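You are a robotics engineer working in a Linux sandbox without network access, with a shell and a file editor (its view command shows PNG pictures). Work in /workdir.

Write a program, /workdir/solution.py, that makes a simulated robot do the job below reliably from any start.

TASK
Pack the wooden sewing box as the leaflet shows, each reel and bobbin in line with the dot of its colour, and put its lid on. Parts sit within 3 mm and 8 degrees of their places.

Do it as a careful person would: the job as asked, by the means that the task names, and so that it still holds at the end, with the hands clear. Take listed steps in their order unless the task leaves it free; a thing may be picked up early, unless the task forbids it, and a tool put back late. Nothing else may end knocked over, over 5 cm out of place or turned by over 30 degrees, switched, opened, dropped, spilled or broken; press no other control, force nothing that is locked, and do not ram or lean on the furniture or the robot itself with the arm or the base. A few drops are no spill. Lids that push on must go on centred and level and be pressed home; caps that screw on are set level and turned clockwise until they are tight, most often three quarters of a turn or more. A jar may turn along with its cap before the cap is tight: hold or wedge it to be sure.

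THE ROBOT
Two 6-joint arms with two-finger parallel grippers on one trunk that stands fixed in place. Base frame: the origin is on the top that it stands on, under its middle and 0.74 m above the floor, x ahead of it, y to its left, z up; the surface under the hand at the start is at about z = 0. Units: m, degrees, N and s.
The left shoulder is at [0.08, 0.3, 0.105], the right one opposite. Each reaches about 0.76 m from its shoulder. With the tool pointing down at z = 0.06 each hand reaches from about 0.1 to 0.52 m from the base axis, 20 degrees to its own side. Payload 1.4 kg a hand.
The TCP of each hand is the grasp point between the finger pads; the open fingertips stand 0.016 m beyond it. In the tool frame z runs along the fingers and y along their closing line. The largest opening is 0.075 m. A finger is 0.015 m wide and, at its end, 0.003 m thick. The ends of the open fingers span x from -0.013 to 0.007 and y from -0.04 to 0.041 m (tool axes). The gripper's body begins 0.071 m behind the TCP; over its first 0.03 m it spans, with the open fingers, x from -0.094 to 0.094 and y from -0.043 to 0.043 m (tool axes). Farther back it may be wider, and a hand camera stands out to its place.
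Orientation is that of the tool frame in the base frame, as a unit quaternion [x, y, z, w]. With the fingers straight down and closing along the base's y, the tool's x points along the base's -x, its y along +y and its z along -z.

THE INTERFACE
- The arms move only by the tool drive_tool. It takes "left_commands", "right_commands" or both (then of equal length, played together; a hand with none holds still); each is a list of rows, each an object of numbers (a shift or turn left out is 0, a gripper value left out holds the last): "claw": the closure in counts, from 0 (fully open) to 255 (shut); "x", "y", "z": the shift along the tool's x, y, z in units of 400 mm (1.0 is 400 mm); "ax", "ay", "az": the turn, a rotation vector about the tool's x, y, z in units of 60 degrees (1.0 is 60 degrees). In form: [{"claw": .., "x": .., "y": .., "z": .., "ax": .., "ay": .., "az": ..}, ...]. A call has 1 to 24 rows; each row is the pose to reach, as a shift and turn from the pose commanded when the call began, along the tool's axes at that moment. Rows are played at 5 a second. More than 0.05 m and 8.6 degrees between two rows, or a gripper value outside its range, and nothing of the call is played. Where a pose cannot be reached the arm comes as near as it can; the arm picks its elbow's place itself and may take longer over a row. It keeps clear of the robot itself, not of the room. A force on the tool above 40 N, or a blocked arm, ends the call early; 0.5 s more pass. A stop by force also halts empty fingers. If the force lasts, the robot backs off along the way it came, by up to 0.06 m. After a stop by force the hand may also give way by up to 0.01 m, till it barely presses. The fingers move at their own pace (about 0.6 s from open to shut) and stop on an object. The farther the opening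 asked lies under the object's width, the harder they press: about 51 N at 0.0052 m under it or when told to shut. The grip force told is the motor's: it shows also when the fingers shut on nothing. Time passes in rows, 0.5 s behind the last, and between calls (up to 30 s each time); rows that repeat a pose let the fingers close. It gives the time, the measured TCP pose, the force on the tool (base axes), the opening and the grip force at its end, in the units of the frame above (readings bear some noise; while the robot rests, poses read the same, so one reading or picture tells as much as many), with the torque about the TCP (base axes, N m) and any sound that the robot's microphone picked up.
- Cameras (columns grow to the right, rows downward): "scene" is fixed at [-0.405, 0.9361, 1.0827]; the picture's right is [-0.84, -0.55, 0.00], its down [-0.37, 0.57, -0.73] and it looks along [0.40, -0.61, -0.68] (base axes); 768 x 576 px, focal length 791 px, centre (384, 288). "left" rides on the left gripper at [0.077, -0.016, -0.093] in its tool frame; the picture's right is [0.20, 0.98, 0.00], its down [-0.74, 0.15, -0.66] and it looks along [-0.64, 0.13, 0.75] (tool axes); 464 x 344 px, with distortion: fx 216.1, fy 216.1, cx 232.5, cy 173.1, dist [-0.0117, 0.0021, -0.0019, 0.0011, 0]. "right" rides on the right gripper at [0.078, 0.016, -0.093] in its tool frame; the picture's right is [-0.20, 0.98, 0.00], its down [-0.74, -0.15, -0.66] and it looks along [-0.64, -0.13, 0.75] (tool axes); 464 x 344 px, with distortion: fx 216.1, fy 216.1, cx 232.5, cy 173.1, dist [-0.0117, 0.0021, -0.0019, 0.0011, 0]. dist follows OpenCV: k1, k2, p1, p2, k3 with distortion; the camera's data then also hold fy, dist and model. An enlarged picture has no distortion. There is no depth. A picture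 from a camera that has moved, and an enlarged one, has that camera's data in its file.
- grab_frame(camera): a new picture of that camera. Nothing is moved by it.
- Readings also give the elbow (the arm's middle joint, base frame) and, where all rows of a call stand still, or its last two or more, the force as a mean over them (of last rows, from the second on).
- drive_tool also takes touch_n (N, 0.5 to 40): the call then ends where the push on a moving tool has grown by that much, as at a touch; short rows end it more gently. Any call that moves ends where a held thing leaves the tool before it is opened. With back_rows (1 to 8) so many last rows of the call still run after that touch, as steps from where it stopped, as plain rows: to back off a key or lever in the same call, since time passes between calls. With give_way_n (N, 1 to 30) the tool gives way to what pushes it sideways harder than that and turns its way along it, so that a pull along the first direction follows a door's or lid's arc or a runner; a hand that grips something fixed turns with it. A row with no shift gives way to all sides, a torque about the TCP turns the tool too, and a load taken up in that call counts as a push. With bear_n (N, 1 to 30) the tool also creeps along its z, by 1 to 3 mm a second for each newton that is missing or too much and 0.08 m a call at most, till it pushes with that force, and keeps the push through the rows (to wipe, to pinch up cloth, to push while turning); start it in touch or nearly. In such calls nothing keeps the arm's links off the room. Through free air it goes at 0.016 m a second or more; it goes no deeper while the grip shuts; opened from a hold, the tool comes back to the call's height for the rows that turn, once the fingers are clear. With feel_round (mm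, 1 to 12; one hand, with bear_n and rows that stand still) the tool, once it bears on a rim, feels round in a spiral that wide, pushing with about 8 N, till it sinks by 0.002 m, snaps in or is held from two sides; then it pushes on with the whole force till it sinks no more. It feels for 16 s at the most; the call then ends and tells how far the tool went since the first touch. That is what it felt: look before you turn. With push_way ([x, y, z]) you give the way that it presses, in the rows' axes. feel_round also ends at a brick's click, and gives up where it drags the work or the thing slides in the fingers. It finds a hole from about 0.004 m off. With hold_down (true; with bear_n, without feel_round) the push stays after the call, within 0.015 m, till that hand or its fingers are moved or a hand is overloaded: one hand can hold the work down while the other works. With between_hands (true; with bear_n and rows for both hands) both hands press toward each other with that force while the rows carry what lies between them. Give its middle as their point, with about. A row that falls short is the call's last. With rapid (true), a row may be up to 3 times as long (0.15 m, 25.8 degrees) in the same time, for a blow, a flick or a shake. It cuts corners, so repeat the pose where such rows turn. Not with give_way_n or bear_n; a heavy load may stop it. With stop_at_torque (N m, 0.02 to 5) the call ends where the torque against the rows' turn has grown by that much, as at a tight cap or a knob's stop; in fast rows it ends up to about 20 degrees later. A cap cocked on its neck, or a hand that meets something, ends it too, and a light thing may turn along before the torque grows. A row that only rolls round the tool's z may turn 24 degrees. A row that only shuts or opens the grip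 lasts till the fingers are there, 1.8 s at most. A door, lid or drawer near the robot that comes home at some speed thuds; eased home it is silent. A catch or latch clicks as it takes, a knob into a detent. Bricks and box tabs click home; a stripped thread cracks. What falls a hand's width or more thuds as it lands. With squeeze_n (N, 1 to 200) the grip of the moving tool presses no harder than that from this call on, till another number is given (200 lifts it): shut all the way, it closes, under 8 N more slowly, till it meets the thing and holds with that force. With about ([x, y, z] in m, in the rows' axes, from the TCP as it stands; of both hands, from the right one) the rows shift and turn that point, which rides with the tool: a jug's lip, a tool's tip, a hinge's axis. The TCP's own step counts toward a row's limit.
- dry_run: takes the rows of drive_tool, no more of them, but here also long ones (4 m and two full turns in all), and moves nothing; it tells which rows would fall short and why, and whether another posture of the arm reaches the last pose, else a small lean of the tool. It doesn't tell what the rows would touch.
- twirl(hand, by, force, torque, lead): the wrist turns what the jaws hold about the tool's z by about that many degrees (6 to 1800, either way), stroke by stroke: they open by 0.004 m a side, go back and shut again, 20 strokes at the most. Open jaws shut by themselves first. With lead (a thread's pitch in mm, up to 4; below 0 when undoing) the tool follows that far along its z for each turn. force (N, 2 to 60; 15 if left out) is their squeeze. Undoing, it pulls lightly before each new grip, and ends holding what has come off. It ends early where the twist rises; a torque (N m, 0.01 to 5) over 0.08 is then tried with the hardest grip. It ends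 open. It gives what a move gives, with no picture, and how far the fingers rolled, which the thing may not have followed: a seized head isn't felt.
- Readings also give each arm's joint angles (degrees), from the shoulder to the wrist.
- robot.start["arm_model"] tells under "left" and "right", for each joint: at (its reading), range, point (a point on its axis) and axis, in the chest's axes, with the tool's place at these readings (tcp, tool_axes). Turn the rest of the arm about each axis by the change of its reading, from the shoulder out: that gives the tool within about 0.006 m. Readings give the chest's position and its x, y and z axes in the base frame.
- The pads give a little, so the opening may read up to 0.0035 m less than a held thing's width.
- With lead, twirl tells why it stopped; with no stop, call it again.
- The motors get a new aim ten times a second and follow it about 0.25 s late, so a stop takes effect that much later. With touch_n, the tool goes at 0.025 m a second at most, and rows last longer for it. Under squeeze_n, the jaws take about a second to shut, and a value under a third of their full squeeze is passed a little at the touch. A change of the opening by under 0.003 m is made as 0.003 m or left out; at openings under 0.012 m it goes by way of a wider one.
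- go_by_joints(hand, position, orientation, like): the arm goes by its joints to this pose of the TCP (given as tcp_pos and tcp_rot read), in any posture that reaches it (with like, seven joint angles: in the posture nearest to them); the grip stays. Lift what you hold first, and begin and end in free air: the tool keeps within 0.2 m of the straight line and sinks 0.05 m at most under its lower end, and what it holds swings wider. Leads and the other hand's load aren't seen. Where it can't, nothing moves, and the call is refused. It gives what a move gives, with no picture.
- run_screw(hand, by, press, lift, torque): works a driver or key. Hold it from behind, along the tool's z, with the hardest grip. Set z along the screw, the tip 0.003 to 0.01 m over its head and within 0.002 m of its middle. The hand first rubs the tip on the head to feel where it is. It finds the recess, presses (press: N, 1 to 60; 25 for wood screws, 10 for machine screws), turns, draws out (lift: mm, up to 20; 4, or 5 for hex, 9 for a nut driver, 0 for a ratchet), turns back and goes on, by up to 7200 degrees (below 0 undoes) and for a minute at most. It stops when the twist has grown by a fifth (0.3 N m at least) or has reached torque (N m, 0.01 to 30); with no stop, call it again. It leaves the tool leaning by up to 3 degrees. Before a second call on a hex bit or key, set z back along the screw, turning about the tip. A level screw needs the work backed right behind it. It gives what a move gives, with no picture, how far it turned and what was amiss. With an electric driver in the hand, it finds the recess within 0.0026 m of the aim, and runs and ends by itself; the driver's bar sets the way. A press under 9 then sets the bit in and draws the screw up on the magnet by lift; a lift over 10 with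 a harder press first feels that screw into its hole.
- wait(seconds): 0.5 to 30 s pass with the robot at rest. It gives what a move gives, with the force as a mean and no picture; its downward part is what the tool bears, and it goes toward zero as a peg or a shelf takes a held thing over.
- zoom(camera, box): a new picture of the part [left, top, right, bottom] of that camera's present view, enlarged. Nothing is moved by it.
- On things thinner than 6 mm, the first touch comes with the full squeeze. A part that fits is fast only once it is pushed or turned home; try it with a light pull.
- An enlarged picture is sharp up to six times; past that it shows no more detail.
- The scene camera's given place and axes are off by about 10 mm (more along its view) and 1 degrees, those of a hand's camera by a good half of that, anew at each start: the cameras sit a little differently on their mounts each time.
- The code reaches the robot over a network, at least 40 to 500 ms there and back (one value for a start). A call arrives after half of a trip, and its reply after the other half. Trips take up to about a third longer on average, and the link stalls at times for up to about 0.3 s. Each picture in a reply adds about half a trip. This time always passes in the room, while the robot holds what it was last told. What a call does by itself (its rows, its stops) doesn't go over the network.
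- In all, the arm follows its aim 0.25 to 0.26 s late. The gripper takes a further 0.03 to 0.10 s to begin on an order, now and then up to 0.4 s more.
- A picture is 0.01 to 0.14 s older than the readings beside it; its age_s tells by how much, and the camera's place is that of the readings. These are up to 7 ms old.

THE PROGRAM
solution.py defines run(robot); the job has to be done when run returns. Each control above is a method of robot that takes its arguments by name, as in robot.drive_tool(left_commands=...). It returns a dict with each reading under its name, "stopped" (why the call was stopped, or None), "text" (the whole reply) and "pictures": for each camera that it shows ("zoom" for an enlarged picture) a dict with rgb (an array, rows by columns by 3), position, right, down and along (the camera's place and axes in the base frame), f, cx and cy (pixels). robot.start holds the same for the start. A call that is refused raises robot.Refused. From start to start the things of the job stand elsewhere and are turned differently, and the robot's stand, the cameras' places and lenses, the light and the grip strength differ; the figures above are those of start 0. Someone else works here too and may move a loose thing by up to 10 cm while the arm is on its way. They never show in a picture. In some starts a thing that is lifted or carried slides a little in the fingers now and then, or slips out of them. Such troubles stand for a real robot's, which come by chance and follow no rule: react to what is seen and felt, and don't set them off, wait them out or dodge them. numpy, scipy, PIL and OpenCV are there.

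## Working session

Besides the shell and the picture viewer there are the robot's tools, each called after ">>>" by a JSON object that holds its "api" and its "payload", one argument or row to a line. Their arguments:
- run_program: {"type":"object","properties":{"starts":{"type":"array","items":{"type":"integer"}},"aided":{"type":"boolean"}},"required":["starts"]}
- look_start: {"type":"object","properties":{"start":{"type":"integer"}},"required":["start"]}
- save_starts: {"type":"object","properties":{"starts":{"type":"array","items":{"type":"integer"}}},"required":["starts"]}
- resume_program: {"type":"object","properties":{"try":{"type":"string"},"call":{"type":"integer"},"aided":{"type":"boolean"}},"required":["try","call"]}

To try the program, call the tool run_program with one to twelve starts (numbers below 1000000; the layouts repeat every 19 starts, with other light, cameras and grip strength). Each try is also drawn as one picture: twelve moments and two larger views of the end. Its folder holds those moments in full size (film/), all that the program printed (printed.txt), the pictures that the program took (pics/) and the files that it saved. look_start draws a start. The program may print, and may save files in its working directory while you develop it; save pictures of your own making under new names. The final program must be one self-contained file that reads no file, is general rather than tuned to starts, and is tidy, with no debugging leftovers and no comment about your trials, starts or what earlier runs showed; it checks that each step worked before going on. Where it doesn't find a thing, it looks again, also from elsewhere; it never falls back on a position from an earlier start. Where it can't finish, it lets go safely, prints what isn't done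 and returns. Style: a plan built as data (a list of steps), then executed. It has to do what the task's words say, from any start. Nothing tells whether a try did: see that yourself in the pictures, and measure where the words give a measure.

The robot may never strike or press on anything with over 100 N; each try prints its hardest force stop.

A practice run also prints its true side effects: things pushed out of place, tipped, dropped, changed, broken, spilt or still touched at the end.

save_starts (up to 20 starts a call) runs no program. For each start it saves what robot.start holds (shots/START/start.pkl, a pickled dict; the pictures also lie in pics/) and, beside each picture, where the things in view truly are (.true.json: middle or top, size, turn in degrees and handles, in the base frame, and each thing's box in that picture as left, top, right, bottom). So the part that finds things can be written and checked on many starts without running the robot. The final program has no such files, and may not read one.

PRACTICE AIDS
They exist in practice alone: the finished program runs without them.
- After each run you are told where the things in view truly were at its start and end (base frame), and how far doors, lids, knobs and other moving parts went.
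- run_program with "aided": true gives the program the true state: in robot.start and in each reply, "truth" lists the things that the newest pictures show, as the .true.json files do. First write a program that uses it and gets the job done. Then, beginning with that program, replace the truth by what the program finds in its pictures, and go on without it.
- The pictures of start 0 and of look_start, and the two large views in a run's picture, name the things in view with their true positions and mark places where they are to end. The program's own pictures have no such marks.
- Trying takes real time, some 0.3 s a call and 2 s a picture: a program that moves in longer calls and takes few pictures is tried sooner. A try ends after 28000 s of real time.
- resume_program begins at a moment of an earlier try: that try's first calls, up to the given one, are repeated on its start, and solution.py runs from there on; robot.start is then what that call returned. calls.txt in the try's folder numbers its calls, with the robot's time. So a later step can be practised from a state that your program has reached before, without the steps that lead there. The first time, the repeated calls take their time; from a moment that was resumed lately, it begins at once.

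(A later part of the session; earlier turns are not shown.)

```bash
cd /workdir && cat mod/shapes.py mod/geometry.py
```

```text
from geometry import *

# ---------------------------------------------------------------- shapes

PAINT = dict(wall=(165, 110, 70), beech=(228, 195, 145), felt=(52, 70, 70), table=(195, 195, 195), board=(150, 110, 80),
             lid=(195, 135, 85), white=(235, 235, 235), black=(50, 50, 55), red=(200, 55, 55), blue=(65, 105, 205),
             yellow=(225, 190, 50), pink=(240, 155, 200), green=(65, 140, 85), purple=(125, 70, 190), brass=(215, 145, 30),
             gold=(235, 190, 80), chalk=(150, 190, 245), steel=(200, 190, 185), grip=(55, 55, 58), bore=(70, 55, 40),
             plate=(85, 85, 92), foot=(140, 140, 142), paper=(240, 240, 240), ink=(110, 65, 35))
PAINTS, RGB = list(PAINT), np.array(list(PAINT.values()), float)
THREADS = ('white', 'black', 'red', 'blue', 'yellow')


class Shape:
    """A rigid thing made of blocks (x0, x1, y0, y1, z0, z1, paint), upright rounds (x, y, z0, z1, r0, r1, bore, paint)
    and wedges (four corners, the four corners that they are joined to, paint), all in mm."""

    def __init__(self, blocks=(), rounds=(), wedges=(), pitch=2.0):
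        self.blocks = np.sort(np.array([b[:6] for b in blocks], float).reshape(-1, 3, 2)) * MM
        self.rounds = np.array([r[:7] for r in rounds], float).reshape(-1, 7) * MM
        self.paints = np.array([PAINTS.index(s[-1]) for s in (*blocks, *rounds, *wedges)])
        self.hulls, planes, lines, circles, flanks = [], [], [], [], []
        for b in self.blocks:
            corners = np.array(list(itertools.product(*b)))
            self.hulls.append(corners)
            lines += [(corners[i], corners[i | bit]) for i in range(8) for bit in (1, 2, 4) if not i & bit]
        for x, y, z0, z1, r0, r1, bore in self.rounds:
            a = np.arange(16) * np.pi / 8
            self.hulls.append(np.vstack([np.c_[x + r * np.cos(a), y + r * np.sin(a), z + 0 * a] for z, r in ((z0, r0), (z1, r1))]))
            circles += [(x, y, round(z, 3 if z1 - z0 < 0.3 * MM else 6), r) for z, r in ((z0, r0), (z1, r1), (z0, bore), (z1, bore)) if r > 0]
            n = round((z1 - z0) / MM / pitch * 1.5)
            flanks += [(x, y, z0 + t * (z1 - z0), r0 + t * (r1 - r0), (r1 - r0) / (z1 - z0)) for t in (np.arange(n) + 0.5) / max(n, 1)]
        for a, b, _ in wedges:
            a, b = np.array(a) * MM, np.array(b) * MM
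            self.hulls.append(np.vstack([a, b]))
            planes.append(np.resize(ConvexHull(self.hulls[-1]).equations, (12, 4)))
            lines += [*zip(a, b), *zip(a, np.roll(a, 1, 0))]
        points, ways = [], []
        for p, q in lines:
            n = int(np.clip(length(q - p) / MM / pitch + 0.4, 1, 60))
            points.append(p + (q - p) * (np.arange(n)[:, None] + 0.5) / n)
            ways.append(np.tile(unit(q - p), (n, 1)))
        for x, y, z, r in sorted(set(circles)):
            a = np.linspace(0, 2 * np.pi, max(10, round(2 * np.pi * r / MM / pitch)), endpoint=False)
            points.append(np.c_[x + r * np.cos(a), y + r * np.sin(a), z + 0 * a])
            ways.append(np.c_[-np.sin(a), np.cos(a), 0 * a])
        self.points, self.ways, self.flanks = np.vstack(points), np.vstack(ways), np.array(flanks).reshape(-1, 5)
        self.wedges, self.middles = np.array(planes), np.array([hull.mean(0) for hull in self.hulls])
        self.reaches = np.array([length(hull - hull.mean(0)).max() for hull in self.hulls])
        self.lo, self.hi = self.points.min(0), self.points.max(0)
        self.centre = (self.lo + self.hi) / 2
        self.radius = length(np.vstack(self.hulls) - self.centre).max()
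        self.corners = np.array(list(itertools.product(*zip(self.lo, self.hi))))

    def edges(self, eye):
        """Points on the creases and on the outline as seen from eye, and the edges' directions there."""
        x, y, z, r, slope = self.flanks.T
        half = np.arccos(np.clip((r + slope * (eye[Z] - z)) / (np.hypot(eye[X] - x, eye[Y] - y) + 1e-9), -1, 1))
        points, ways = [self.points], [self.ways]
        for a in np.arctan2(eye[Y] - y, eye[X] - x) + np.array([half, -half]):
            points.append(np.c_[x + r * np.cos(a), y + r * np.sin(a), z])
            ways.append(unit(np.c_[slope * np.cos(a), slope * np.sin(a), np.ones(len(a))]))
        return np.vstack(points), np.vstack(ways)

    def hit(self, eye, rays):
        """Wherever rays meet the shape, the farthest first: which ray, how far, the normal and the paint."""
        o = eye - self.middles
        piece, ray = np.nonzero((o @ rays.T) ** 2 > (dot(o, o) - self.reaches ** 2)[:, None])
        rays, first, found = np.where(np.abs(rays) < 1e-9, 1e-9, rays), 0, [(ray[:0], np.zeros(0), np.zeros((0, 3)), ray[:0])]
        for pieces, faces in ((self.blocks, block_faces), (self.rounds, round_faces), (self.wedges, wedge_faces)):
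            some = slice(*np.searchsorted(piece, (first, first + len(pieces))))
            if some.stop > some.start:
                for t, met, normal, inner in faces(pieces[piece[some] - first], eye, rays[ray[some]]):
                    k = np.flatnonzero(met & (t > 0))
                    found.append((ray[some][k], t[k], normal(k), np.where(inner, PAINTS.index('bore'), self.paints[piece[some][k]])))
            first += len(pieces)
        ray, t, normal, paint = map(np.concatenate, zip(*found))
        order = np.argsort(-t)
        return ray[order], t[order], normal[order], paint[order]


def block_faces(blocks, eye, rays):
    t0, t1 = ((blocks[..., k] - eye).T / rays.T for k in (0, 1))
    near, far = np.minimum(t0, t1), np.maximum(t0, t1)
    t = np.maximum(np.maximum(near[X], near[Y]), near[Z])
    yield t, (t < far[X]) & (t < far[Y]) & (t < far[Z]), lambda k: -np.sign(rays[k]) * (near[:, k] == t[k]).T, False


def round_faces(rounds, eye, rays):
    x, y, z0, z1, r0, r1, bore = rounds.T
    (u, v, w), x, y, z, half = rays.T, eye[X] - x, eye[Y] - y, eye[Z] - (z0 + z1) / 2, (z1 - z0) / 2
    t = (np.copysign(half, z) - z) / w
    rho = np.hypot(x + t * u, y + t * v)
    yield t, (rho >= bore) & (rho < np.where(z > 0, r1, r0)), lambda k: np.sign(z[k, None]) * (0, 0, 1), False
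    cone = (r1 - r0) / (z1 - z0)
    for r, slope, root in (((r0 + r1) / 2 + cone * z, cone, -1), (bore, 0 * cone, 1)):
        a, b = u * u + v * v - (slope * w) ** 2, u * x + v * y - r * slope * w
        square = b * b - a * (x * x + y * y - r * r)
        t = (root * np.sqrt(np.abs(square)) - b) / (a + 1e-18)
        px, py = x + t * u, y + t * v
        yield (t, (square > 0) & (np.abs(z + t * w) < half),
               lambda k: unit(np.stack([-root * px[k], -root * py[k], -slope[k] * np.hypot(px[k], py[k])], 1)), root > 0 and bore.max() < 7.6 * MM)


def wedge_faces(planes, eye, rays):
    slope = dot(planes[..., :3], rays[:, None]) + 1e-12
    t = -(planes[..., :3] @ eye + planes[..., 3]) / slope
    near = np.where(slope < 0, t, 0).max(1)
    yield near, near < np.where(slope < 0, np.inf, t).min(1), lambda k: np.zeros((len(k), 3)), False


class Body:
    def __init__(self, shape, T):
        self.shape, self.T = shape, T

    @property
    def centre(self):
        return self.T[:3, :3] @ self.shape.centre + self.T[:3, 3]

    @property
    def corners(self):
        return apply(self.T, self.shape.corners)


def cast(eye, rays, bodies):
    """What each ray meets first: the distance, which body, its paint and the colour that it should show."""
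    n = len(rays)
    depth, who, paint, light = np.full(n, 9.0), np.full(n, -1), np.full(n, PAINTS.index('foot')), np.ones(n)
    o, radii = eye - np.array([body.centre for body in bodies]), np.array([body.shape.radius for body in bodies])
    within = (o @ rays.T) ** 2 > (dot(o, o) - radii ** 2)[:, None]
    for i in np.flatnonzero(within.any(1)):
        j, T = np.flatnonzero(within[i]), bodies[i].T
        ray, t, normal, coat = bodies[i].shape.hit((eye - T[:3, 3]) @ T[:3, :3], rays[j] @ T[:3, :3])
        near = t < depth[j[ray]]
        j = j[ray[near]]
        depth[j], who[j], paint[j], light[j] = t[near], i, coat[near], 0.5 + 0.5 * np.maximum(normal[near] @ T[Z, :3], -0.3)
    return depth, who, paint, RGB[paint] * light[:, None]


def buried(points, bodies, slack=2 * MM):
    """The share of some points that lie well inside other bodies."""
    inside = np.zeros(len(points), bool)
    for body in bodies:
        P, (x, y, z0, z1, r0, r1, _) = apply(inv(body.T), points)[:, None], body.shape.rounds.T
        inside |= ((P > body.shape.blocks[..., 0] + slack) & (P < body.shape.blocks[..., 1] - slack)).all(2).any(1)
        inside |= ((np.hypot(P[..., X] - x, P[..., Y] - y) < np.minimum(r0, r1) - slack) & (P[..., Z] > z0 + slack) & (P[..., Z] < z1 - slack)).any(1)
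    return inside.mean()


def frame(x, y, z0, z1, inner, outer, paint):
    """Four walls round a rectangle; inner and outer are half sizes."""
    return [block for s in (-1, 1) for block in (
        (x - outer[0], x + outer[0], y + s * inner[1], y + s * outer[1], z0, z1, paint),
        (x + s * inner[0], x + s * outer[0], y - inner[1], y + inner[1], z0, z1, paint))]


def lathe(*rounds):
    return Shape(rounds=[(0, 0, *r) for r in rounds], pitch=1.2)


QUARTERS = list(itertools.product((-1, 1), repeat=2))
FLOOR, SHELF, RIM = 8.6, 32.1, 68
COLUMNS, DOT_ROW = [-108 + 37 * i for i in range(5)], -41


@functools.cache
def box_shape(dots=()):
    blocks = [*frame(0, 0, 0, RIM, (130.2, 87.1), (138, 95), 'wall'), (-130.2, 130.2, -87.1, 87.1, 1, FLOOR, 'felt'),
              (-130.2, 56, -87.1, -36.2, FLOOR, SHELF, 'beech'), *frame(100, -62, FLOOR, 22, (20.7, 4.7), (23.9, 7.9), 'beech'),
              *((64 + 3.25 * s, 64 + 6.7 * s, 82.3 * t, 87.1 * t, FLOOR, 54.7, 'wall') for s, t in QUARTERS)]
    rounds = [(-34, -2, FLOOR, 14.25, 27.7, 27.7, 24.6, 'beech'), (100, 52, FLOOR, 16.2, 23.7, 23.7, 20.55, 'beech'),
              (100, -26, FLOOR, 24.2, 11.6, 11.6, 8.45, 'beech'), (100, 6, FLOOR, 26.6, 8.5, 8.5, 0, 'beech'),
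              (100, 6, 26.6, 35.5, 5.7, 5.7, 0, 'beech'), (100, 6, 35.5, 38.6, 5.7, 2.8, 0, 'beech')]
    for x in COLUMNS:
        rounds += [(x, 50, FLOOR, 33, 3.3, 3.3, 0, 'beech'), (x, 50, 33, 34.7, 3.3, 1.9, 0, 'beech'),
                   (x, -56, SHELF, 40.3, 2.55, 2.55, 0, 'beech'), (x, -56, 40.3, 41.3, 2.55, 1.3, 0, 'beech')]
    return Shape(blocks, rounds + [(x, DOT_ROW, SHELF, SHELF + 0.2, 4.4, 4.4, 0, dot) for x, dot in zip(COLUMNS, dots)])


TRAY = [(-139.9, 139.9, -119.8, 119.8, 0, 6, 'board'), *((135.4 * s, 139.9 * s, -119.8, 119.8, 6, 9.6, 'board') for s in (-1, 1))]
LID_BOARD = Shape(TRAY)
BOARD = Shape([*TRAY, *frame(9.9, 93.1, 6, 19.7, (4.7, 20.8), (8, 23.9), 'beech'),
               *((122 + 3.2 * s, 122 + 9 * s, 54.2 * t, 65.8 * t, 6, 19.5, 'beech') for s, t in QUARTERS)],
              [(9.9, 31.1, 6, 18, 11.9, 11.9, 8.8, 'beech'),
               *((x, y, 6, 11.5, 2.1, 2.1, 0, 'beech') for x, y in ((-110, 31), (-110, -31), (-110, -93), (-50, 31), (-50, -93)))])
LEAFLET = Shape([*((x, x + 27, -210, 210, -2, 0, 'paper') for x in range(0, 297, 27)), (14, 81, -186, -86, 0, 0.2, 'ink')], pitch=4)
TABLE = Body(Shape([(-55, 800, -900, 1200, -30, 0, 'table')], pitch=100), np.eye(4))
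STAND = Body(Shape([(24.6, 94.8, 200.7 * s, 400 * s, 0, 2, 'plate') for s in (-1, 1)], [(0, 0, 0, 44, 50, 50, 0, 'foot')]), np.eye(4))
POSTS = Body(Shape(rounds=[(0, 0, 44, 68, 43, 43, 0, 'grip'), (0, 0, 68, 108, 34, 30, 0, 'grip'), (-10, 0, 108, 175, 26, 26, 0, 'grip'),
                           *((60, 300 * s, 2, 140, 42, 42, 0, 'grip') for s in (-1, 1))]), np.eye(4))

# A finger's sections along the tool's z: z, back, front, thickness (mm).
FINGER = np.array([(16, -5.2, 4.6, 1.1), (13.4, -8.5, 7.1, 2.1), (-6.7, -24.2, 7, 5.3), (-20, -31.6, 7.8, 8.8),
                   (-42, -45.1, 9, 17.3), (-53, -60, 10, 22.5), (-61, -88, 11, 27.5), (-72, -88, 11, 27.5)])
PALM = Shape([(-94, 8, -43, 43, -95, -70, 'grip')], pitch=20)


@functools.cache
def finger_shape(side, sections=len(FINGER)):
    rings = [[(back, 0, z), (front, 0, z), (front, side * thick, z), (back + 0.3 * thick, 0.7 * side * thick, z)]
             for z, back, front, thick in FINGER[:sections]]
    return Shape(wedges=[(a, b, 'grip') for a, b in zip(rings, rings[1:])], pitch=1.0)


def fingers(tool, opening, sections=len(FINGER)):
    return [Body(finger_shape(side, sections), tool @ shift(y=side * opening / 2)) for side in (-1, 1)]


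def reel_shape(thread):
    return lathe((0, 1, 14.4, 15, 3.9, 'beech'), (1, 3, 15, 15, 3.9, 'beech'), (3, 41, 14.25, 14.25, 3.9, thread), (41, 43, 15, 15, 3.9, 'beech'),
                 (43, 44, 15, 14.4, 3.9, 'beech'), (44, 44.1, 12.5, 12.5, 4.5, thread), (-0.1, 0, 12.5, 12.5, 4.5, thread))


def bobbin_shape(thread):
    return lathe((0, 0.8, 10.27, 10.27, 3.1, thread), (0.8, 10.8, 9.5, 9.5, 3.1, thread), (10.8, 11.6, 10.27, 10.27, 3.1, thread))


DOME = [(25.7 + 14.9 * np.sin(a), 19.5 * np.cos(a)) for a in np.linspace(-16.4, 88, 10) * DEG]
CUSHION = lathe((0, 21.5, 20.25, 20.25, 0, 'beech'), *((z0, z1, r0, r1, 0, 'green') for (z0, r0), (z1, r1) in zip(DOME, DOME[1:])))
TAPE = lathe((0, 2, 22, 24, 0, 'pink'), (2, 16, 24, 24, 0, 'pink'), (16, 18, 24, 22, 0, 'pink'), (18, 18.1, 7, 7, 0, 'white'))
TUBE = lathe((0, 1, 7, 7.9, 0, 'purple'), (1, 24, 7.9, 7.9, 0, 'purple'), (24, 28, 7.9, 7.9, 0, 'steel'), (28, 51, 7.9, 7.9, 0, 'purple'),
             (51, 52, 7.9, 7, 0, 'purple'))
THIMBLE = lathe((0, 2, 9.1, 9.1, 7.5, 'brass'), (2, 4, 9.1, 8.5, 7.3, 'brass'), (4, 18, 8.5, 7.6, 6.5, 'brass'), (18, 21.1, 7.6, 6, 0, 'brass'),
                (21.1, 22, 6, 0.1, 0, 'gold'))
CHALK = Shape([(-19.6, 19.6, -3.9, 3.9, 0, 39.8, 'chalk')], pitch=1.0)
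DIVIDER = Shape([(-86.4, 86.4, -2.4, 2.4, 0, 50, 'beech')], pitch=1.5)
LID = Shape([(-129, 129, -86, 86, 0, 6, 'beech'), (-138, 138, -95, 95, 6, 12, 'lid'), (-29.6, 29.6, -8.6, 8.6, 12, 36.1, 'beech')])
import contextlib
import dataclasses
import functools
import itertools

import cv2
import numpy as np
from scipy.linalg import block_diag
from scipy.optimize import linear_sum_assignment
from scipy.spatial import ConvexHull
from scipy.spatial.transform import Rotation

# ---------------------------------------------------------------- geometry

MM, DEG = 0.001, np.pi / 180
X, Y, Z = range(3)


def turn(axis, angle):
    """Poses turned about one axis; like shift, inv and apply it takes whole arrays."""
    T, i, j = np.tile(np.eye(4), (*np.shape(angle), 1, 1)), (axis + 1) % 3, (axis + 2) % 3
    T[..., i, i] = T[..., j, j] = np.cos(angle)
    T[..., j, i], T[..., i, j] = np.sin(angle), -np.sin(angle)
    return T


def shift(x=0.0, y=0.0, z=0.0):
    T = np.tile(np.eye(4), (*np.broadcast(x, y, z).shape, 1, 1))
    T[..., X, 3], T[..., Y, 3], T[..., Z, 3] = x, y, z
    return T


def pose(rotation, position):
    T = shift(*np.transpose(position))
    T[..., :3, :3] = rotation.as_matrix()
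    return T


def inv(T):
    return np.linalg.inv(T)


def apply(T, points):
    points = np.asarray(points)
    return points @ np.swapaxes(T[..., :3, :3], -1, -2) + (T[..., None, :3, 3] if points.ndim > 1 else T[..., :3, 3])


def dot(a, b):
    return np.einsum('...i,...i', a, b)


def length(v):
    return np.sqrt(dot(v, v))


def unit(v):
    return v / (length(v)[..., None] + 1e-12)


def angle_between(a, b):
    return np.arccos(np.clip(dot(a, b), -1, 1))


def twist(d, pivot):
    """The motion that shifts by d[:3] and turns by the rotation vector d[3:] about pivot."""
    return pose(Rotation.from_rotvec(d[..., 3:]), d[..., :3] + pivot) @ shift(*np.negative(pivot))


def untwist(T, pivot):
    return np.concatenate([apply(T, pivot) - pivot, Rotation.from_matrix(T[..., :3, :3]).as_rotvec()], -1)


def alike(A, B, apart, askew):
    d = untwist(A @ inv(B), B[:3, 3])
    return length(d[:3]) < apart and length(d[3:]) < askew


def spread(mm, degrees):
    """The covariance of a twist."""
    return np.diag(np.r_[np.broadcast_to(mm, 3) * MM, np.broadcast_to(degrees, 3) * DEG] ** 2)


# ---------------------------------------------------------------- the arms' build

SIDE = {'left': 1, 'right': -1}
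SHOULDER = {hand: np.array([0.06, 0.3 * side, 0.105]) for hand, side in SIDE.items()}
LOWEST, HIGHEST = np.array([[-148, -88, 2, -88, -88, -118], [148, 118, 175, 88, 88, 118]]) * DEG
UPPER_ARM, FOREARM, FOREARM_RISE, WRIST = 0.264, 0.245, 0.06, 0.074
FLANGE = shift(0.1663, 0, -0.044) @ turn(Y, 90 * DEG)
LINKS = ((np.eye(4), Z), (shift(0.02), Y), (shift(z=UPPER_ARM) @ turn(Y, -90 * DEG), Y),
         (shift(FOREARM, 0, FOREARM_RISE), Y), (shift(WRIST), Z), (np.eye(4), X))
# Balls that enclose an arm: link, x, y, z, radius (mm). Link 6 is the tool.
BALLS = np.array([(0, 0, 0, -70, 48), (0, 12, 0, -10, 55), *((1, 0, 0, z, 40) for z in range(50, 240, 30)), (1, 0, 0, 264, 62),
                  (2, 10, 0, 45, 64), (2, 55, 0, 55, 58), *((2, x, 0, 60, 38) for x in range(95, 220, 30)), (2, 245, 0, 60, 52),
                  (3, 35, 0, 40, 48), (3, 74, 0, 60, 46), (4, 10, 0, 0, 42), (5, 55, 0, 0, 42), (6, -44, 0, -80, 55),
                  *((6, x, y, -68, 32) for x in (-72, -38, -4) for y in (-45, 45)), (6, -10, 27, -20, 38), (6, -10, -27, -20, 38),
                  (6, 20, 0, -118, 28), (6, 52, 0, -110, 26), (6, 83, 0, -100, 34)])
POLE = np.array([(-0.365 * (z - 0.1), 0, z, 0.024) for z in np.arange(0.16, 0.66, 0.02)])
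FOOT = np.array([(0, 0, z, 0.05) for z in np.arange(0, 0.045, 0.01)])


def link_poses(hand, q):
    poses, T = [], shift(*SHOULDER[hand])
    for i, (offset, axis) in enumerate(LINKS):
        T = T @ offset @ turn(axis, q[..., i])
        poses.append(T)
    return np.stack([*poses, T @ FLANGE], -3)


def forward(hand, q):
    return link_poses(hand, q)[..., -1, :, :]


def arm_balls(hand, q):
    T = link_poses(hand, q)[..., BALLS[:, 0], :3, :]
    centres = (T[..., :3] @ (BALLS[:, 1:4, None] * MM))[..., 0] + T[..., 3]
    return np.concatenate([centres, np.broadcast_to(BALLS[:, 4:] * MM, (*centres.shape[:-1], 1))], -1)


def inverse(hand, T):
    """The joint angles for tool poses; out of reach, the elbow's angle lies beyond its range."""
    T = shift(*-SHOULDER[hand]) @ T @ inv(FLANGE)
    base = np.arctan2(T[..., Y, 3], T[..., X, 3])
    T = turn(Z, -base) @ T
    pitch = np.arctan2(-T[..., Z, X], T[..., X, X])
    out, up = T[..., X, 3] - 0.02 - WRIST * np.cos(pitch), T[..., Z, 3] + WRIST * np.sin(pitch)
    fore = np.hypot(FOREARM, FOREARM_RISE)
    cosine = (out ** 2 + up ** 2 - UPPER_ARM ** 2 - fore ** 2) / (2 * UPPER_ARM * fore)
    bend = np.arccos(np.clip(cosine, -1, 1))
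    shoulder = np.arctan2(out, up) - np.arctan2(fore * np.sin(bend), UPPER_ARM + fore * np.cos(bend))
    elbow = bend + np.arctan2(FOREARM_RISE, FOREARM)
    return np.stack([base, shoulder, np.where(cosine < 1, elbow, -1.0), pitch - shoulder - elbow + np.pi / 2,
                     np.arcsin(np.clip(T[..., Y, X], -1, 1)), np.arctan2(-T[..., Y, Z], T[..., Y, Y])], -1)


def joint_room(q):
    """How far the joints are from their stops, and the elbow from being stretched."""
    return np.minimum(np.minimum(q - LOWEST, HIGHEST - q).min(-1), (q[..., 2] - 28 * DEG) / 2)
```

```bash
cd /workdir && cat mod/world.py mod/search.py
```

```text
from planner import *

# ---------------------------------------------------------------- the things of the job


@dataclasses.dataclass(eq=False)
class Part:
    """seat is its place in the box (mm, degrees), catch how high above that it can be caught, and play how far off,
    along and across, it still goes in. T is where it was last seen; it is lost when it was missed there since,
    and vouched for when a search has then found it in that very place."""
    name: str
    kind: Kind
    seat: tuple
    catch: float
    play: tuple
    tight: bool = False
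    T: np.ndarray = None
    packed: bool = False
    lost: bool = False
    vouched: bool = False
    tries: int = 0

    @property
    def body(self):
        return Body(self.kind.shape, self.T)


def make_parts():
    """The parts, those first that are the easiest to tell from the rest."""
    flat = [(22, 0, 0, 8, 0), (28, 0, 0, 8, 0.25), (22, 90, 0, 40, 1), (28, 90, 0, 40, 1.25), (22, 90, 3.5, 40, 2), (28, 90, 3.5, 40, 2.25)]
    along = [(height, 0, offset, 5, abs(offset) / 25 + height / 30 - 1) for height in (30, 38) for offset in (0, -25, 25, -50, 50, -68, 68)]
    return [Part('lid', Kind(LID, 'lid', heights(18, 24), 2, 1, 0), (0, 0, RIM - 6, 0), 6, (1.1, 1.1), True),
            Part('tape measure', Kind(TAPE, 'pink', heights(48, 14.5, 12.8)), (-34, -2, FLOOR, 0), 5.7, (1.6, 1.6)),
            Part('pincushion', Kind(CUSHION, 'green', heights(40, 16.5, 19, 14.8), flips=1), (100, 52, FLOOR, 0), 7.6, (0.9, 0.9)),
            Part('needle tube', Kind(TUBE, 'purple', heights(16, 34, 43), lean=6), (100, -26, FLOOR, 0), 15.6, (0.9, 0.9)),
            Part('divider', Kind(DIVIDER, 'beech', along, 2, 2, 0), (64, 0, FLOOR, 90), 46.1, (6, 0.85)),
            *(Part(f'{t} reel', Kind(reel_shape(t), t, heights(30, 26, 33)), (0, 50, FLOOR, 0), 26.1, (1.5, 1.5)) for t in THREADS[::-1]),
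            Part('chalk', Kind(CHALK, 'chalk', flat, 2, 4, 6), (100, -62, FLOOR, 0), 13.4, (1.1, 0.8)),
            Part('thimble', Kind(THIMBLE, 'brass', heights(18, 8, 11), flips=1), (100, 6, 26.6, 0), 12, (2, 2)),
            *(Part(f'{t} bobbin', Kind(bobbin_shape(t), t, heights(20, 7.4, 8.6, 9.8)), (0, -56, SHELF, 0), 9.2, (1.3, 1.3), True)
              for t in THREADS[::-1])]


BOX_AREA, BOARD_AREA, LID_AREA = ((0.14, 0.55), (-0.08, 0.42)), ((0.14, 0.55), (-0.38, 0.1)), ((0.12, 0.56), (0.22, 0.72))
PART_AREAS = (((0.27, 0.57), (-0.38, 0.13)), ((0.01, 0.32), (-0.38, 0.13)))
UNEXPLORED = Body(Shape([(100, 520, -400, 700, 0, 70, 'table'), (520, 760, -400, 700, 0, 250, 'paper')], pitch=100), np.eye(4))
ASIDE = {hand: np.array([(base, *bend, 0, 0) for base in bases for bend in ((-60, 120, 80), (-35, 125, 70), (-75, 150, 45), (0, 80, 80))]) * DEG
         for hand, bases in (('left', (75, 0, 40, 110, 140, -35)), ('right', (0, 30, 60)))}


def grid(area, n=7, height=0.02):
    return np.array([(x, y, height) for x in np.linspace(*area[0], n) for y in np.linspace(*area[1], n)])


def around(point, reach):
    return (point[X] - reach, point[X] + reach), (point[Y] - reach, point[Y] + reach)


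class World:
    """What is known of the table, and the looks that keep it up to date."""

    def __init__(self, robot):
        self.robot, self.belief = robot, Belief(robot.start)
        self.arms = {hand: Arm(robot, hand, self.belief) for hand in SIDE}
        self.gain = {name: white_balance(picture['rgb']) for name, picture in robot.start['pictures'].items()}
        self.lens = {name: View(name, picture, self.gain[name]) for name, picture in robot.start['pictures'].items()}
        self.parts = {part.name: part for part in make_parts()}
        self.landmarks, self.props, self.wall, self.dots = {}, {}, -0.39, np.zeros((5, 5))
        self.surveyed, self.held, self.holder, self.grip = False, None, None, None

    # ------------------------------------------------------------ bodies

    def landmark(self, name):
        return Body(self.landmarks[name], self.belief.place(name))

    def goal(self, part):
        x, y, z, yaw = part.seat
        if part.kind.colour in THREADS:
            x = COLUMNS[self.threads().index(part.kind.colour)]
        return self.belief.place('box') @ shift(x * MM, y * MM, z * MM) @ turn(Z, yaw * DEG)

    def threads(self):
        """The dots' colours from one end of the shelf to the other."""
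        return tuple(THREADS[k] for k in linear_sum_assignment(self.dots)[1])

    def load(self):
        return self.belief.tool(self.holder) @ self.grip

    def things(self, *but):
        for part in self.parts.values():
            if part.packed or part is self.held:
                part.T = self.goal(part) if part.packed else self.load()
        return [part.body for part in self.parts.values() if part.T is not None and part not in but]

    def fixtures(self, *but):
        return [STAND, POSTS, *self.props.values(), *(self.landmark(name) for name in self.landmarks if name not in but)]

    def scenery(self, view, *but):
        """All bodies that a view may show, but for some."""
        bodies = [TABLE, *self.fixtures(*but), *self.things(*but)]
        if view.name in SIDE:
            bodies += [Body(PALM, view.tool), *fingers(view.tool, view.opening)]
        return bodies

    def terrain(self, *but):
        wall = Body(Shape([(-90, 760, -600, self.wall / MM, 0, 600, 'table')], pitch=100), np.eye(4))
        return Terrain([wall, *self.fixtures(), *self.things(self.held, *but), *([] if self.surveyed else [UNEXPLORED])])

    # ------------------------------------------------------------ moving about

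    def travel(self, hand, goal, opening=None, then=()):
        """Takes an arm to some joint angles, if it can then go on to others."""
        arm = self.arms[hand]
        if np.abs(goal - arm.q).max() > 0.8 * DEG:
            balls = hand_balls(round(max(arm.opening, opening or 0), 2))[::2]
            if self.held and hand == self.holder:
                points = apply(self.grip, self.held.kind.outline[::2])
                balls = np.vstack([balls, np.c_[points, np.full(len(points), MM)]])
            for way in routes(self.belief, self.terrain(), hand, goal, balls)[:12:3]:
                if arm.allowed([*way, *then]):
                    return arm.follow(way, opening)
            raise NoWay(f'no free way for the {hand} arm')

    def park(self, *hands):
        for hand in hands:
            self.travel(hand, PARKED[hand])

    def unblock(self, points):
        """Moves the arms to where they hide the fewest of some points from the scene camera."""
        eye = self.belief.camera('scene')[:3, 3]
        rays = unit(points - eye)
        for hand, postures in ASIDE.items():
            balls = self.belief.balls(hand, np.vstack([self.belief.q[hand], postures]))
            centres = balls[..., :3] - eye
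            hidden = ((centres ** 2).sum(-1)[..., None] - (centres @ rays.T) ** 2 < (balls[..., 3:] + 0.01) ** 2).any(1).mean(1)
            cost = hidden[1:] + 0.015 * length(postures - self.belief.q[hand]) + 0.02
            for k in np.argsort(cost)[:np.sum(cost < hidden[0])]:
                with contextlib.suppress(NoWay):
                    self.travel(hand, postures[k])
                    break

    def visit(self, hand, point, side=0.0, distance=0.18):
        """Turns a hand's camera on a point, from so far to the side; tells whether it could."""
        out = point - SHOULDER[hand]
        yaw, tilt, far = np.array(list(itertools.product(np.arange(-75, 76, 15) * DEG, np.arange(0, 46, 15) * DEG, (0.1, 0.13, 0.17, 0.22)))).T
        tools = shift(*point) @ turn(Z, np.arctan2(out[Y], out[X]) + yaw) @ turn(Y, np.pi - tilt) @ shift(0.35 * far - 0.04, 0, -far)
        q, (other,) = self.belief.joints(hand, tools), set(SIDE) - {hand}
        cost = np.where((joint_room(q) > 3 * DEG) & (tools[:, Z, 3] > 0.11), np.abs(yaw - side) + tilt + 8 * np.abs(far - distance), np.inf)
        for k in np.argsort(cost)[:min(np.isfinite(cost).sum(), 4)]:
            with contextlib.suppress(NoWay):
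                self.park(other)
                self.travel(hand, q[k], opening=WIDE)
                return True
        return False

    # ------------------------------------------------------------ looking

    def picture(self, name, points=None, most=6.0):
        """A view of a camera, enlarged up to most times to hold some points."""
        if points is None:
            picture = self.robot.grab_frame(camera=name)['pictures'][name]
        else:
            lens = self.lens[name]
            lens.T = self.belief.camera(name)
            uv = np.clip(lens.project(points), 0, lens.size)
            size = np.clip((np.ptp(uv, axis=0) / lens.size).max(), 1 / most, 1) * lens.size
            corner = np.clip((uv.min(0) + uv.max(0) - size) / 2, 0, lens.size - size)
            picture = self.robot.zoom(camera=name, box=np.r_[corner, corner + size].astype(int).tolist())['pictures']['zoom']
        view = View(name, picture, self.gain[name])
        if name in SIDE:
            self.belief.moved(name, inverse(name, view.T @ inv(self.belief.origin[name])))
            view.tool, view.opening = self.belief.tool(name), self.arms[name].opening
        view.T = self.belief.camera(name)
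        for hand in set(SIDE) - {name}:
            view.hide(self.belief.balls(hand)[1:])
        view.hide(POLE)
        view.truth = self.robot.truth  # dev
        return view

    def align(self, view, *but):
        """Corrects the belief by the landmarks in a view, and tells how well each one showed."""
        scores, board = {}, self.belief.place('board') if 'board' in self.landmarks else None
        for name in [name for name in self.landmarks if name not in but]:
            body = self.landmark(name)
            if view.shows(view.project(apply(body.T, body.shape.points[::7]))).mean() > 0.03:
                fit = self.belief.learn(view, functools.partial(self.belief.place, name), [body], self.scenery(view, name, *but))
                scores[name] = fit.score if fit.count >= 40 else 0.0
                if view.name in SIDE:
                    view.tool = self.belief.tool(view.name)
        if board is not None:
            for thing in (*self.parts.values(), *self.props.values()):
                if thing.T is not None:
                    thing.T = self.belief.place('board') @ inv(board) @ thing.T
        return scores

    def overview(self, area, *but):
        self.unblock(grid(area))
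        view = self.picture('scene', grid(area))
        self.align(view, *but)
        return view

    def calibrate(self, hand):
        """Finds how the camera sits on a hand, from its open fingers."""
        view = self.picture(hand, apply(self.belief.tool(hand), [(x, y, z) for x, z in ((0.01, 0.035), (-0.05, -0.05)) for y in (-0.06, 0.06)]))
        fit = self.belief.learn(view, lambda x: self.belief.tool(hand, x=x), fingers(view.tool, view.opening, 5),
                                fingers(view.tool @ shift(z=-0.1 * MM), view.opening + 0.2 * MM), 0.3)
        return fit.score
from world import *

# ---------------------------------------------------------------- finding things

SURE, LIKELY = 0.66, 0.55
LEVEL, ASKEW = spread((0, 0, 0.5), (0.5, 0.5, 0)), spread((2, 2, 2), (10, 10, 10))
HOLDERS = {DIVIDER: shift(0.122, 0, 0.006) @ turn(Z, 90 * DEG), CHALK: shift(0.01, 0.093, 0.006) @ turn(Z, 90 * DEG)}
PARTS_AREA = (0.01, 0.57), (-0.38, 0.13)


class Finder(World):
    """Finds the box, the board, the leaflet and the parts, wherever they are."""

    def best_rectangle(self, view, shape, height, area, *but):
        """The pose of a box, board or lid anywhere in an area, and the share of its edges that the view shows."""
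        others, found = self.scenery(view, *but), [(None, 0.0)]
        for T in shift(z=6 * MM * (shape is LID)) @ np.array(rectangles(view, shape.hi[:2], height, area, 7)):
            for twin in (T, T @ turn(Z, np.pi))[:1 + (shape is not LID)]:
                for cov in (spread((7, 7, 4), (0.6, 0.6, 2)), spread(4, 0.7)):
                    fit = Fit(view, [Body(shape, twin)], others, twin[:3, 3], cov)
                    twin = fit.motion @ twin
                    if fit.score < 0.25:
                        break
                found.append((twin, fit.score * min(fit.count / 150, 1)))
            if max(score for _, score in found) > 0.62:
                break
        return max(found, key=lambda f: f[1])

    def find_rectangle(self, shape, height, area, *but):
        for widen in (0, 0.05, 0.12):
            wider = tuple((lo - widen, hi + widen) for lo, hi in area)
            view = self.overview(wider, *but)
            T, score = self.best_rectangle(view, shape, height, wider, *but)
            if score > 0.45:
                return T, view
        raise Trouble('the box, its lid or the board is not to be seen')

    def find_landmark(self, name, shape, height, area):
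        T, view = self.find_rectangle(shape, height, area, name)
        self.landmarks[name] = shape
        self.belief.put(name, shift(*T[:2, 3]) @ turn(Z, np.arctan2(T[Y, X], T[X, X])), spread((8, 8, 0), (0, 0, 1.5)))
        self.align(view)
        return view

    def find_leaflet(self):
        """The leaflet stands behind the board and the box, leaning back."""
        board = self.belief.place('board')
        view = self.overview(((board[X, 3] + 0.14, board[X, 3] + 0.34), (board[Y, 3] + 0.03, board[Y, 3] + 0.56)))
        guesses = board @ shift(0.165, np.array([0.3, 0.25, 0.35, 0.2, 0.4]), 0.002) @ turn(Y, -58 * DEG)
        fits = [(Fit(view, [Body(LEAFLET, T)], self.scenery(view), T[:3, 3], spread((8, 18, 0.5), (0.1, 1, 2))), T) for T in guesses]
        fit, T = max(fits, key=lambda f: f[0].score)
        self.props['leaflet'] = Body(LEAFLET, fit.motion @ T if fit.score > 0.5 else guesses[0])

    def read_dots(self, view):
        points = apply(self.belief.place('box'), np.array([(x, DOT_ROW, SHELF) for x in COLUMNS]) * MM)
        uv, clear = view.project(points), cast(view.eye, unit(points - view.eye), self.scenery(view))[0] > length(points - view.eye) - 2 * MM
        colours, expected = sample(view.rgb, uv), RGB[[PAINTS.index(t) for t in THREADS]]
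        self.dots += (clear & view.shows(uv))[:, None] * length(colours[:, None] - expected)

    def ground(self, point, part):
        """The height of the table, board, floor, shelf or lid that a part would rest on at a point."""
        tops = [0.0]
        for body in (*self.fixtures(), *(b for b in self.things(part) if b.shape is LID)):
            blocks, p = body.shape.blocks, apply(inv(body.T), point)[:2]
            wide = (np.ptp(blocks[:, :2], axis=2) > 0.04) & (blocks[:, :2, 0] < p) & (p < blocks[:, :2, 1])
            tops += list(blocks[wide.all(1), Z, 1] + body.T[Z, 3])
        return max(tops)

    def resting(self, part, view, seed, pitch, yaw):
        """A part, so turned, that rests where a view sees the point seed."""
        shape, ray = part.kind.shape, seed - view.eye
        R = turn(Z, yaw) @ turn(Y, pitch) @ shift(*-shape.centre)
        for _ in range(2):
            seed = view.eye + ray * (self.ground(seed, part) - apply(R, part.kind.outline)[:, Z].min() - view.eye[Z]) / ray[Z]
        return Body(shape, shift(*seed) @ R)

    def postures(self, part, view, seed):
        """Likely poses of a part at a seed, each with the freedom that goes with it: standing, lying or leaning."""
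        kind, others = part.kind, self.scenery(view, part)
        for pitches, yaws, freedom in (((0,), range(0, 1 if kind.round else 180, 20), LEVEL),
                                       ((90,), range(0, 180 if len(kind.flips) > 1 else 360, 36), LEVEL), ((20, 45), range(0, 360, 72), ASKEW)):
            cov = freedom + spread((4, 4, 0), (0, 0, 15))
            patches = [Patch(view, self.resting(part, view, seed, p * DEG, yaw * DEG), others, kind.colour) for p in pitches for yaw in yaws]
            T, match = max((patch.search(cov, 3) for patch in patches if patch.seen > 0.15), key=lambda t: t[1], default=(None, 0))
            if match > 0.25:
                sighting = Sighting(view, Body(kind.shape, T), others, kind.colour, cov * 0.5)
                if sighting.quality > 0.42:
                    yield sighting.T, freedom

    def confirm(self, part, T, freedom, views):
        """A part's pose as all views that show it there have it, and how well they agree with it."""
        shape, cov, votes = part.kind.shape, freedom + spread((3, 3, 0), (0, 0, 4)), []
        for view in views:
            body, others = Body(shape, T), self.scenery(view, part)
            if view.shows(view.project(body.corners)).any() and Patch(view, body, others, part.kind.colour).seen > 0.3:
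                sighting = Sighting(view, body, others, part.kind.colour, cov)
                votes.append(((sighting.match + sighting.score) / 2, sighting.seen * min(view.pixels_per_metre(body.centre) * MM, 1.5)))
                if votes[-1][0] > LIKELY:
                    T, cov = sighting.T, sighting.cov + spread((1.5, 1.5, 0), (0, 0, 1)) + 0.1 * freedom
                elif len(votes) > 1 and max(votes)[0] < LIKELY:
                    break
        quality, weight = np.array([(0.3, 0.2), *votes]).T
        doubt = buried(apply(T, part.kind.outline), [*self.fixtures(), *self.things(part)]) + 0.05 * (freedom is ASKEW)
        return T, quality @ weight / weight.sum() - doubt

    def candidates(self, part, views, area):
        shape, wooden = part.kind.shape, [self.landmark(name) for name in self.landmarks]
        if shape in HOLDERS:
            yield self.belief.place('board') @ HOLDERS[shape], LEVEL
        for view in views:
            known = [*self.things(part), self.props['leaflet'], STAND, POSTS, *(fingers(view.tool, view.opening) if view.name in SIDE else [])]
            for seed in blobs(view, part.kind.colour, min(shape.hi[X], 0.02), shape.centre[Z] + 5 * MM, area, known, wooden, 3):
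                yield from self.postures(part, view, seed)

    def find(self, part, views, area, least, witnesses=()):
        """Looks for a part in some views; others may bear out what they show."""
        best = None, least
        for T, freedom in self.candidates(part, views, area):
            best = max(best, self.confirm(part, T, freedom, [*views, *witnesses]), key=lambda b: b[1])
            if best[1] > SURE:
                break
        if best[0] is not None:
            part.T, part.lost = best[0], False
            part.quality = best[1]  # dev
        return best[0] is not None

    def glance(self, hand, point, side=0.0, distance=0.18):
        """A view of a point from a hand's camera, if that hand gets there."""
        if not self.visit(hand, point, side, distance):
            return []
        view = self.picture(hand)
        self.align(view)
        return [view]

    def glimpse(self, point, side=0.0, distance=0.16):
        """A view of a point from the hand that is nearer to it, or else from the other."""
        first, second = sorted(SIDE, key=lambda hand: length(self.arms[hand].tool[:3, 3] - point) + length(SHOULDER[hand] - point))
        return self.glance(first, point, side, distance) or self.glance(second, point, side, distance)

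    def looks(self, point):
        """Views of the place round a point and then of the whole table, each with the area to search in it."""
        if point is not None:
            yield [self.overview(around(point, 0.14))], around(point, 0.14)
            for side in (0, 0.9, -0.9):
                yield self.glimpse(point * (1, 1, 0), side, 0.2), around(point, 0.16)
        for x, y in itertools.product((0.13, 0.43), (-0.25, 0.05, 0.35)):
            yield [self.overview(around((x, y), 0.17))], around((x, y), 0.17)
        for y, x in itertools.product((-0.15, 0, -0.3, 0.15, 0.35), (0.45, 0.3, 0.13)):
            yield self.glimpse(np.array([x, y, 0]), 0, 0.2), around((x, y), 0.14)

    def hunt(self, part):
        """Looks for a part that was not seen or is no longer where it was, till a second, closer look bears it out."""
        last, seen = part.T, []
        if part.kind.shape is LID:
            part.T, part.lost = self.find_rectangle(LID, 0.018, around(last[:3, 3], 0.28), part)[0], False
        for views, area in self.looks(None if last is None else part.body.centre) if part.lost else ():
            if self.find(part, views, area, LIKELY - 0.07, seen[-3:]):
                closer = self.glimpse(part.body.centre, 0.5, 0.13)
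                closer += [self.picture(view.name, part.body.centre + grid(around((0, 0), 0.04), 2, 0), 3) for view in closer]
                dev('  hunt', part.name, part.body.centre / MM, f'{part.quality:.2f}', len(seen))
                if self.find(part, closer[::-1] + views, around(part.body.centre, 0.025), LIKELY - 0.03):
                    break
                part.T, part.lost = last, True
            seen += views
        if part.lost:
            raise Trouble(f'the {part.name} is not to be seen')
        dev('  found', part.name, part.body.centre / MM, part.T[Z, :3])
        part.vouched = last is not None and length(part.body.centre - apply(last, part.kind.shape.centre)) < 6 * MM

    def review(self, view, part):
        """Follows up the loose neighbours of a part that a view does not show where they were."""
        for other in self.neighbours(part, 0.16):
            patch = Patch(view, other.body, self.scenery(view, other), other.kind.colour)
            if patch.seen > 0.6 and (match := patch.search(spread((2.5, 2.5, 1), 2), 2)[1]) < 0.3:
                before = other.body.centre  # dev
                self.find(other, [view], around(other.body.centre, 0.13), LIKELY + 0.05)
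                dev('  review', other.name, f'{match:.2f}', (other.body.centre - before) / MM)

    def neighbours(self, part, reach):
        """The loose parts near a part, the nearest first."""
        loose = [other for other in self.parts.values() if other.T is not None and not other.packed and other.kind.shape is not LID]
        apart = {other: length(apply(other.T, other.kind.outline) - part.body.centre).min() for other in loose if other is not part}
        return sorted((other for other in apart if apart[other] < reach), key=apart.get)

    def check_landmarks(self):
        """Finds the box and the board again, if they are no longer where they were."""
        for name, height in (('box', RIM * MM), ('board', 6 * MM)):
            middle = self.belief.place(name)[:3, 3]
            self.belief.loosen(name, spread((1, 1, 0), (0, 0, 0.3)))
            self.unblock(grid(around(middle, 0.14)))
            score = self.align(self.picture('scene', grid(around(middle, 0.17)))).get(name, 0)
            dev('  landmark', name, f'{score:.2f}')
            if score < 0.4:
                with contextlib.suppress(Trouble):
                    self.find_landmark(name, self.landmarks[name], height, around(middle, 0.27))
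                    dev('  REFOUND', (self.belief.place(name)[:3, 3] - middle) / MM)

    # ------------------------------------------------------------ the first look round

    def wake(self):
        """Lifts the hands out of the way, and finds how the cameras sit."""
        for arm in self.arms.values():
            if arm.tool[Z, 3] < 0.16:
                arm.follow([arm.q - np.array([0, 20, 0, 0, 0, 0]) * DEG])
        self.park(*SIDE)
        for hand in SIDE:
            if not any(self.calibrate(hand) > 0.3 for _ in range(2)):
                raise Trouble(f'the {hand} camera does not show its fingers')
        self.belief.learn(self.picture('scene'), lambda x: np.eye(4), [STAND], [TABLE, POSTS])

    def find_box(self):
        """Finds the box, its lid, the board and the leaflet, and reads the dots."""
        views = [self.find_landmark('box', box_shape(), RIM * MM, BOX_AREA)]
        self.find_landmark('board', BOARD, 6 * MM, BOARD_AREA)
        self.wall = min(self.wall, self.belief.place('board')[Y, 3] - 0.3)
        self.find_leaflet()
        self.parts['lid'].T = self.find_rectangle(LID, 0.018, LID_AREA, self.parts['lid'])[0]
        self.props['lid board'] = Body(LID_BOARD, shift(z=-6 * MM) @ self.parts['lid'].T)
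        for side in (0, -0.8):
            views += self.glance('left', self.belief.place('box')[:3, 3], side)
        for view in views:
            self.read_dots(view)
        if (self.dots.argmin(1) != linear_sum_assignment(self.dots)[1]).sum() > 1:
            raise Trouble('the dots are hard to tell apart')
        self.landmarks['box'] = box_shape(self.threads())
        dev('dots', self.threads(), self.dots.argmin(1))

    def find_parts(self):
        """Finds the parts; one that stays hidden is searched for when its turn comes."""
        views = [self.overview(area) for area in PART_AREAS]
        for hand, x, y, side in (('left', 0, 0.08, 0), ('right', -0.1, 0, 0), ('right', 0.05, 0, 0.6), ('right', 0.03, -0.08, -0.4)):
            views += self.glance(hand, self.belief.place('board')[:3, 3] + (x, y, 0), side)
        for least, part in itertools.product((LIKELY + 0.05, LIKELY - 0.05), self.parts.values()):
            if part.T is None:
                part.lost = not self.find(part, views, PARTS_AREA, least)
        for part in self.parts.values():
            if part.lost:
                dev('unseen', part.name)
                with contextlib.suppress(Trouble):
                    self.hunt(part)
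        self.surveyed = True
```

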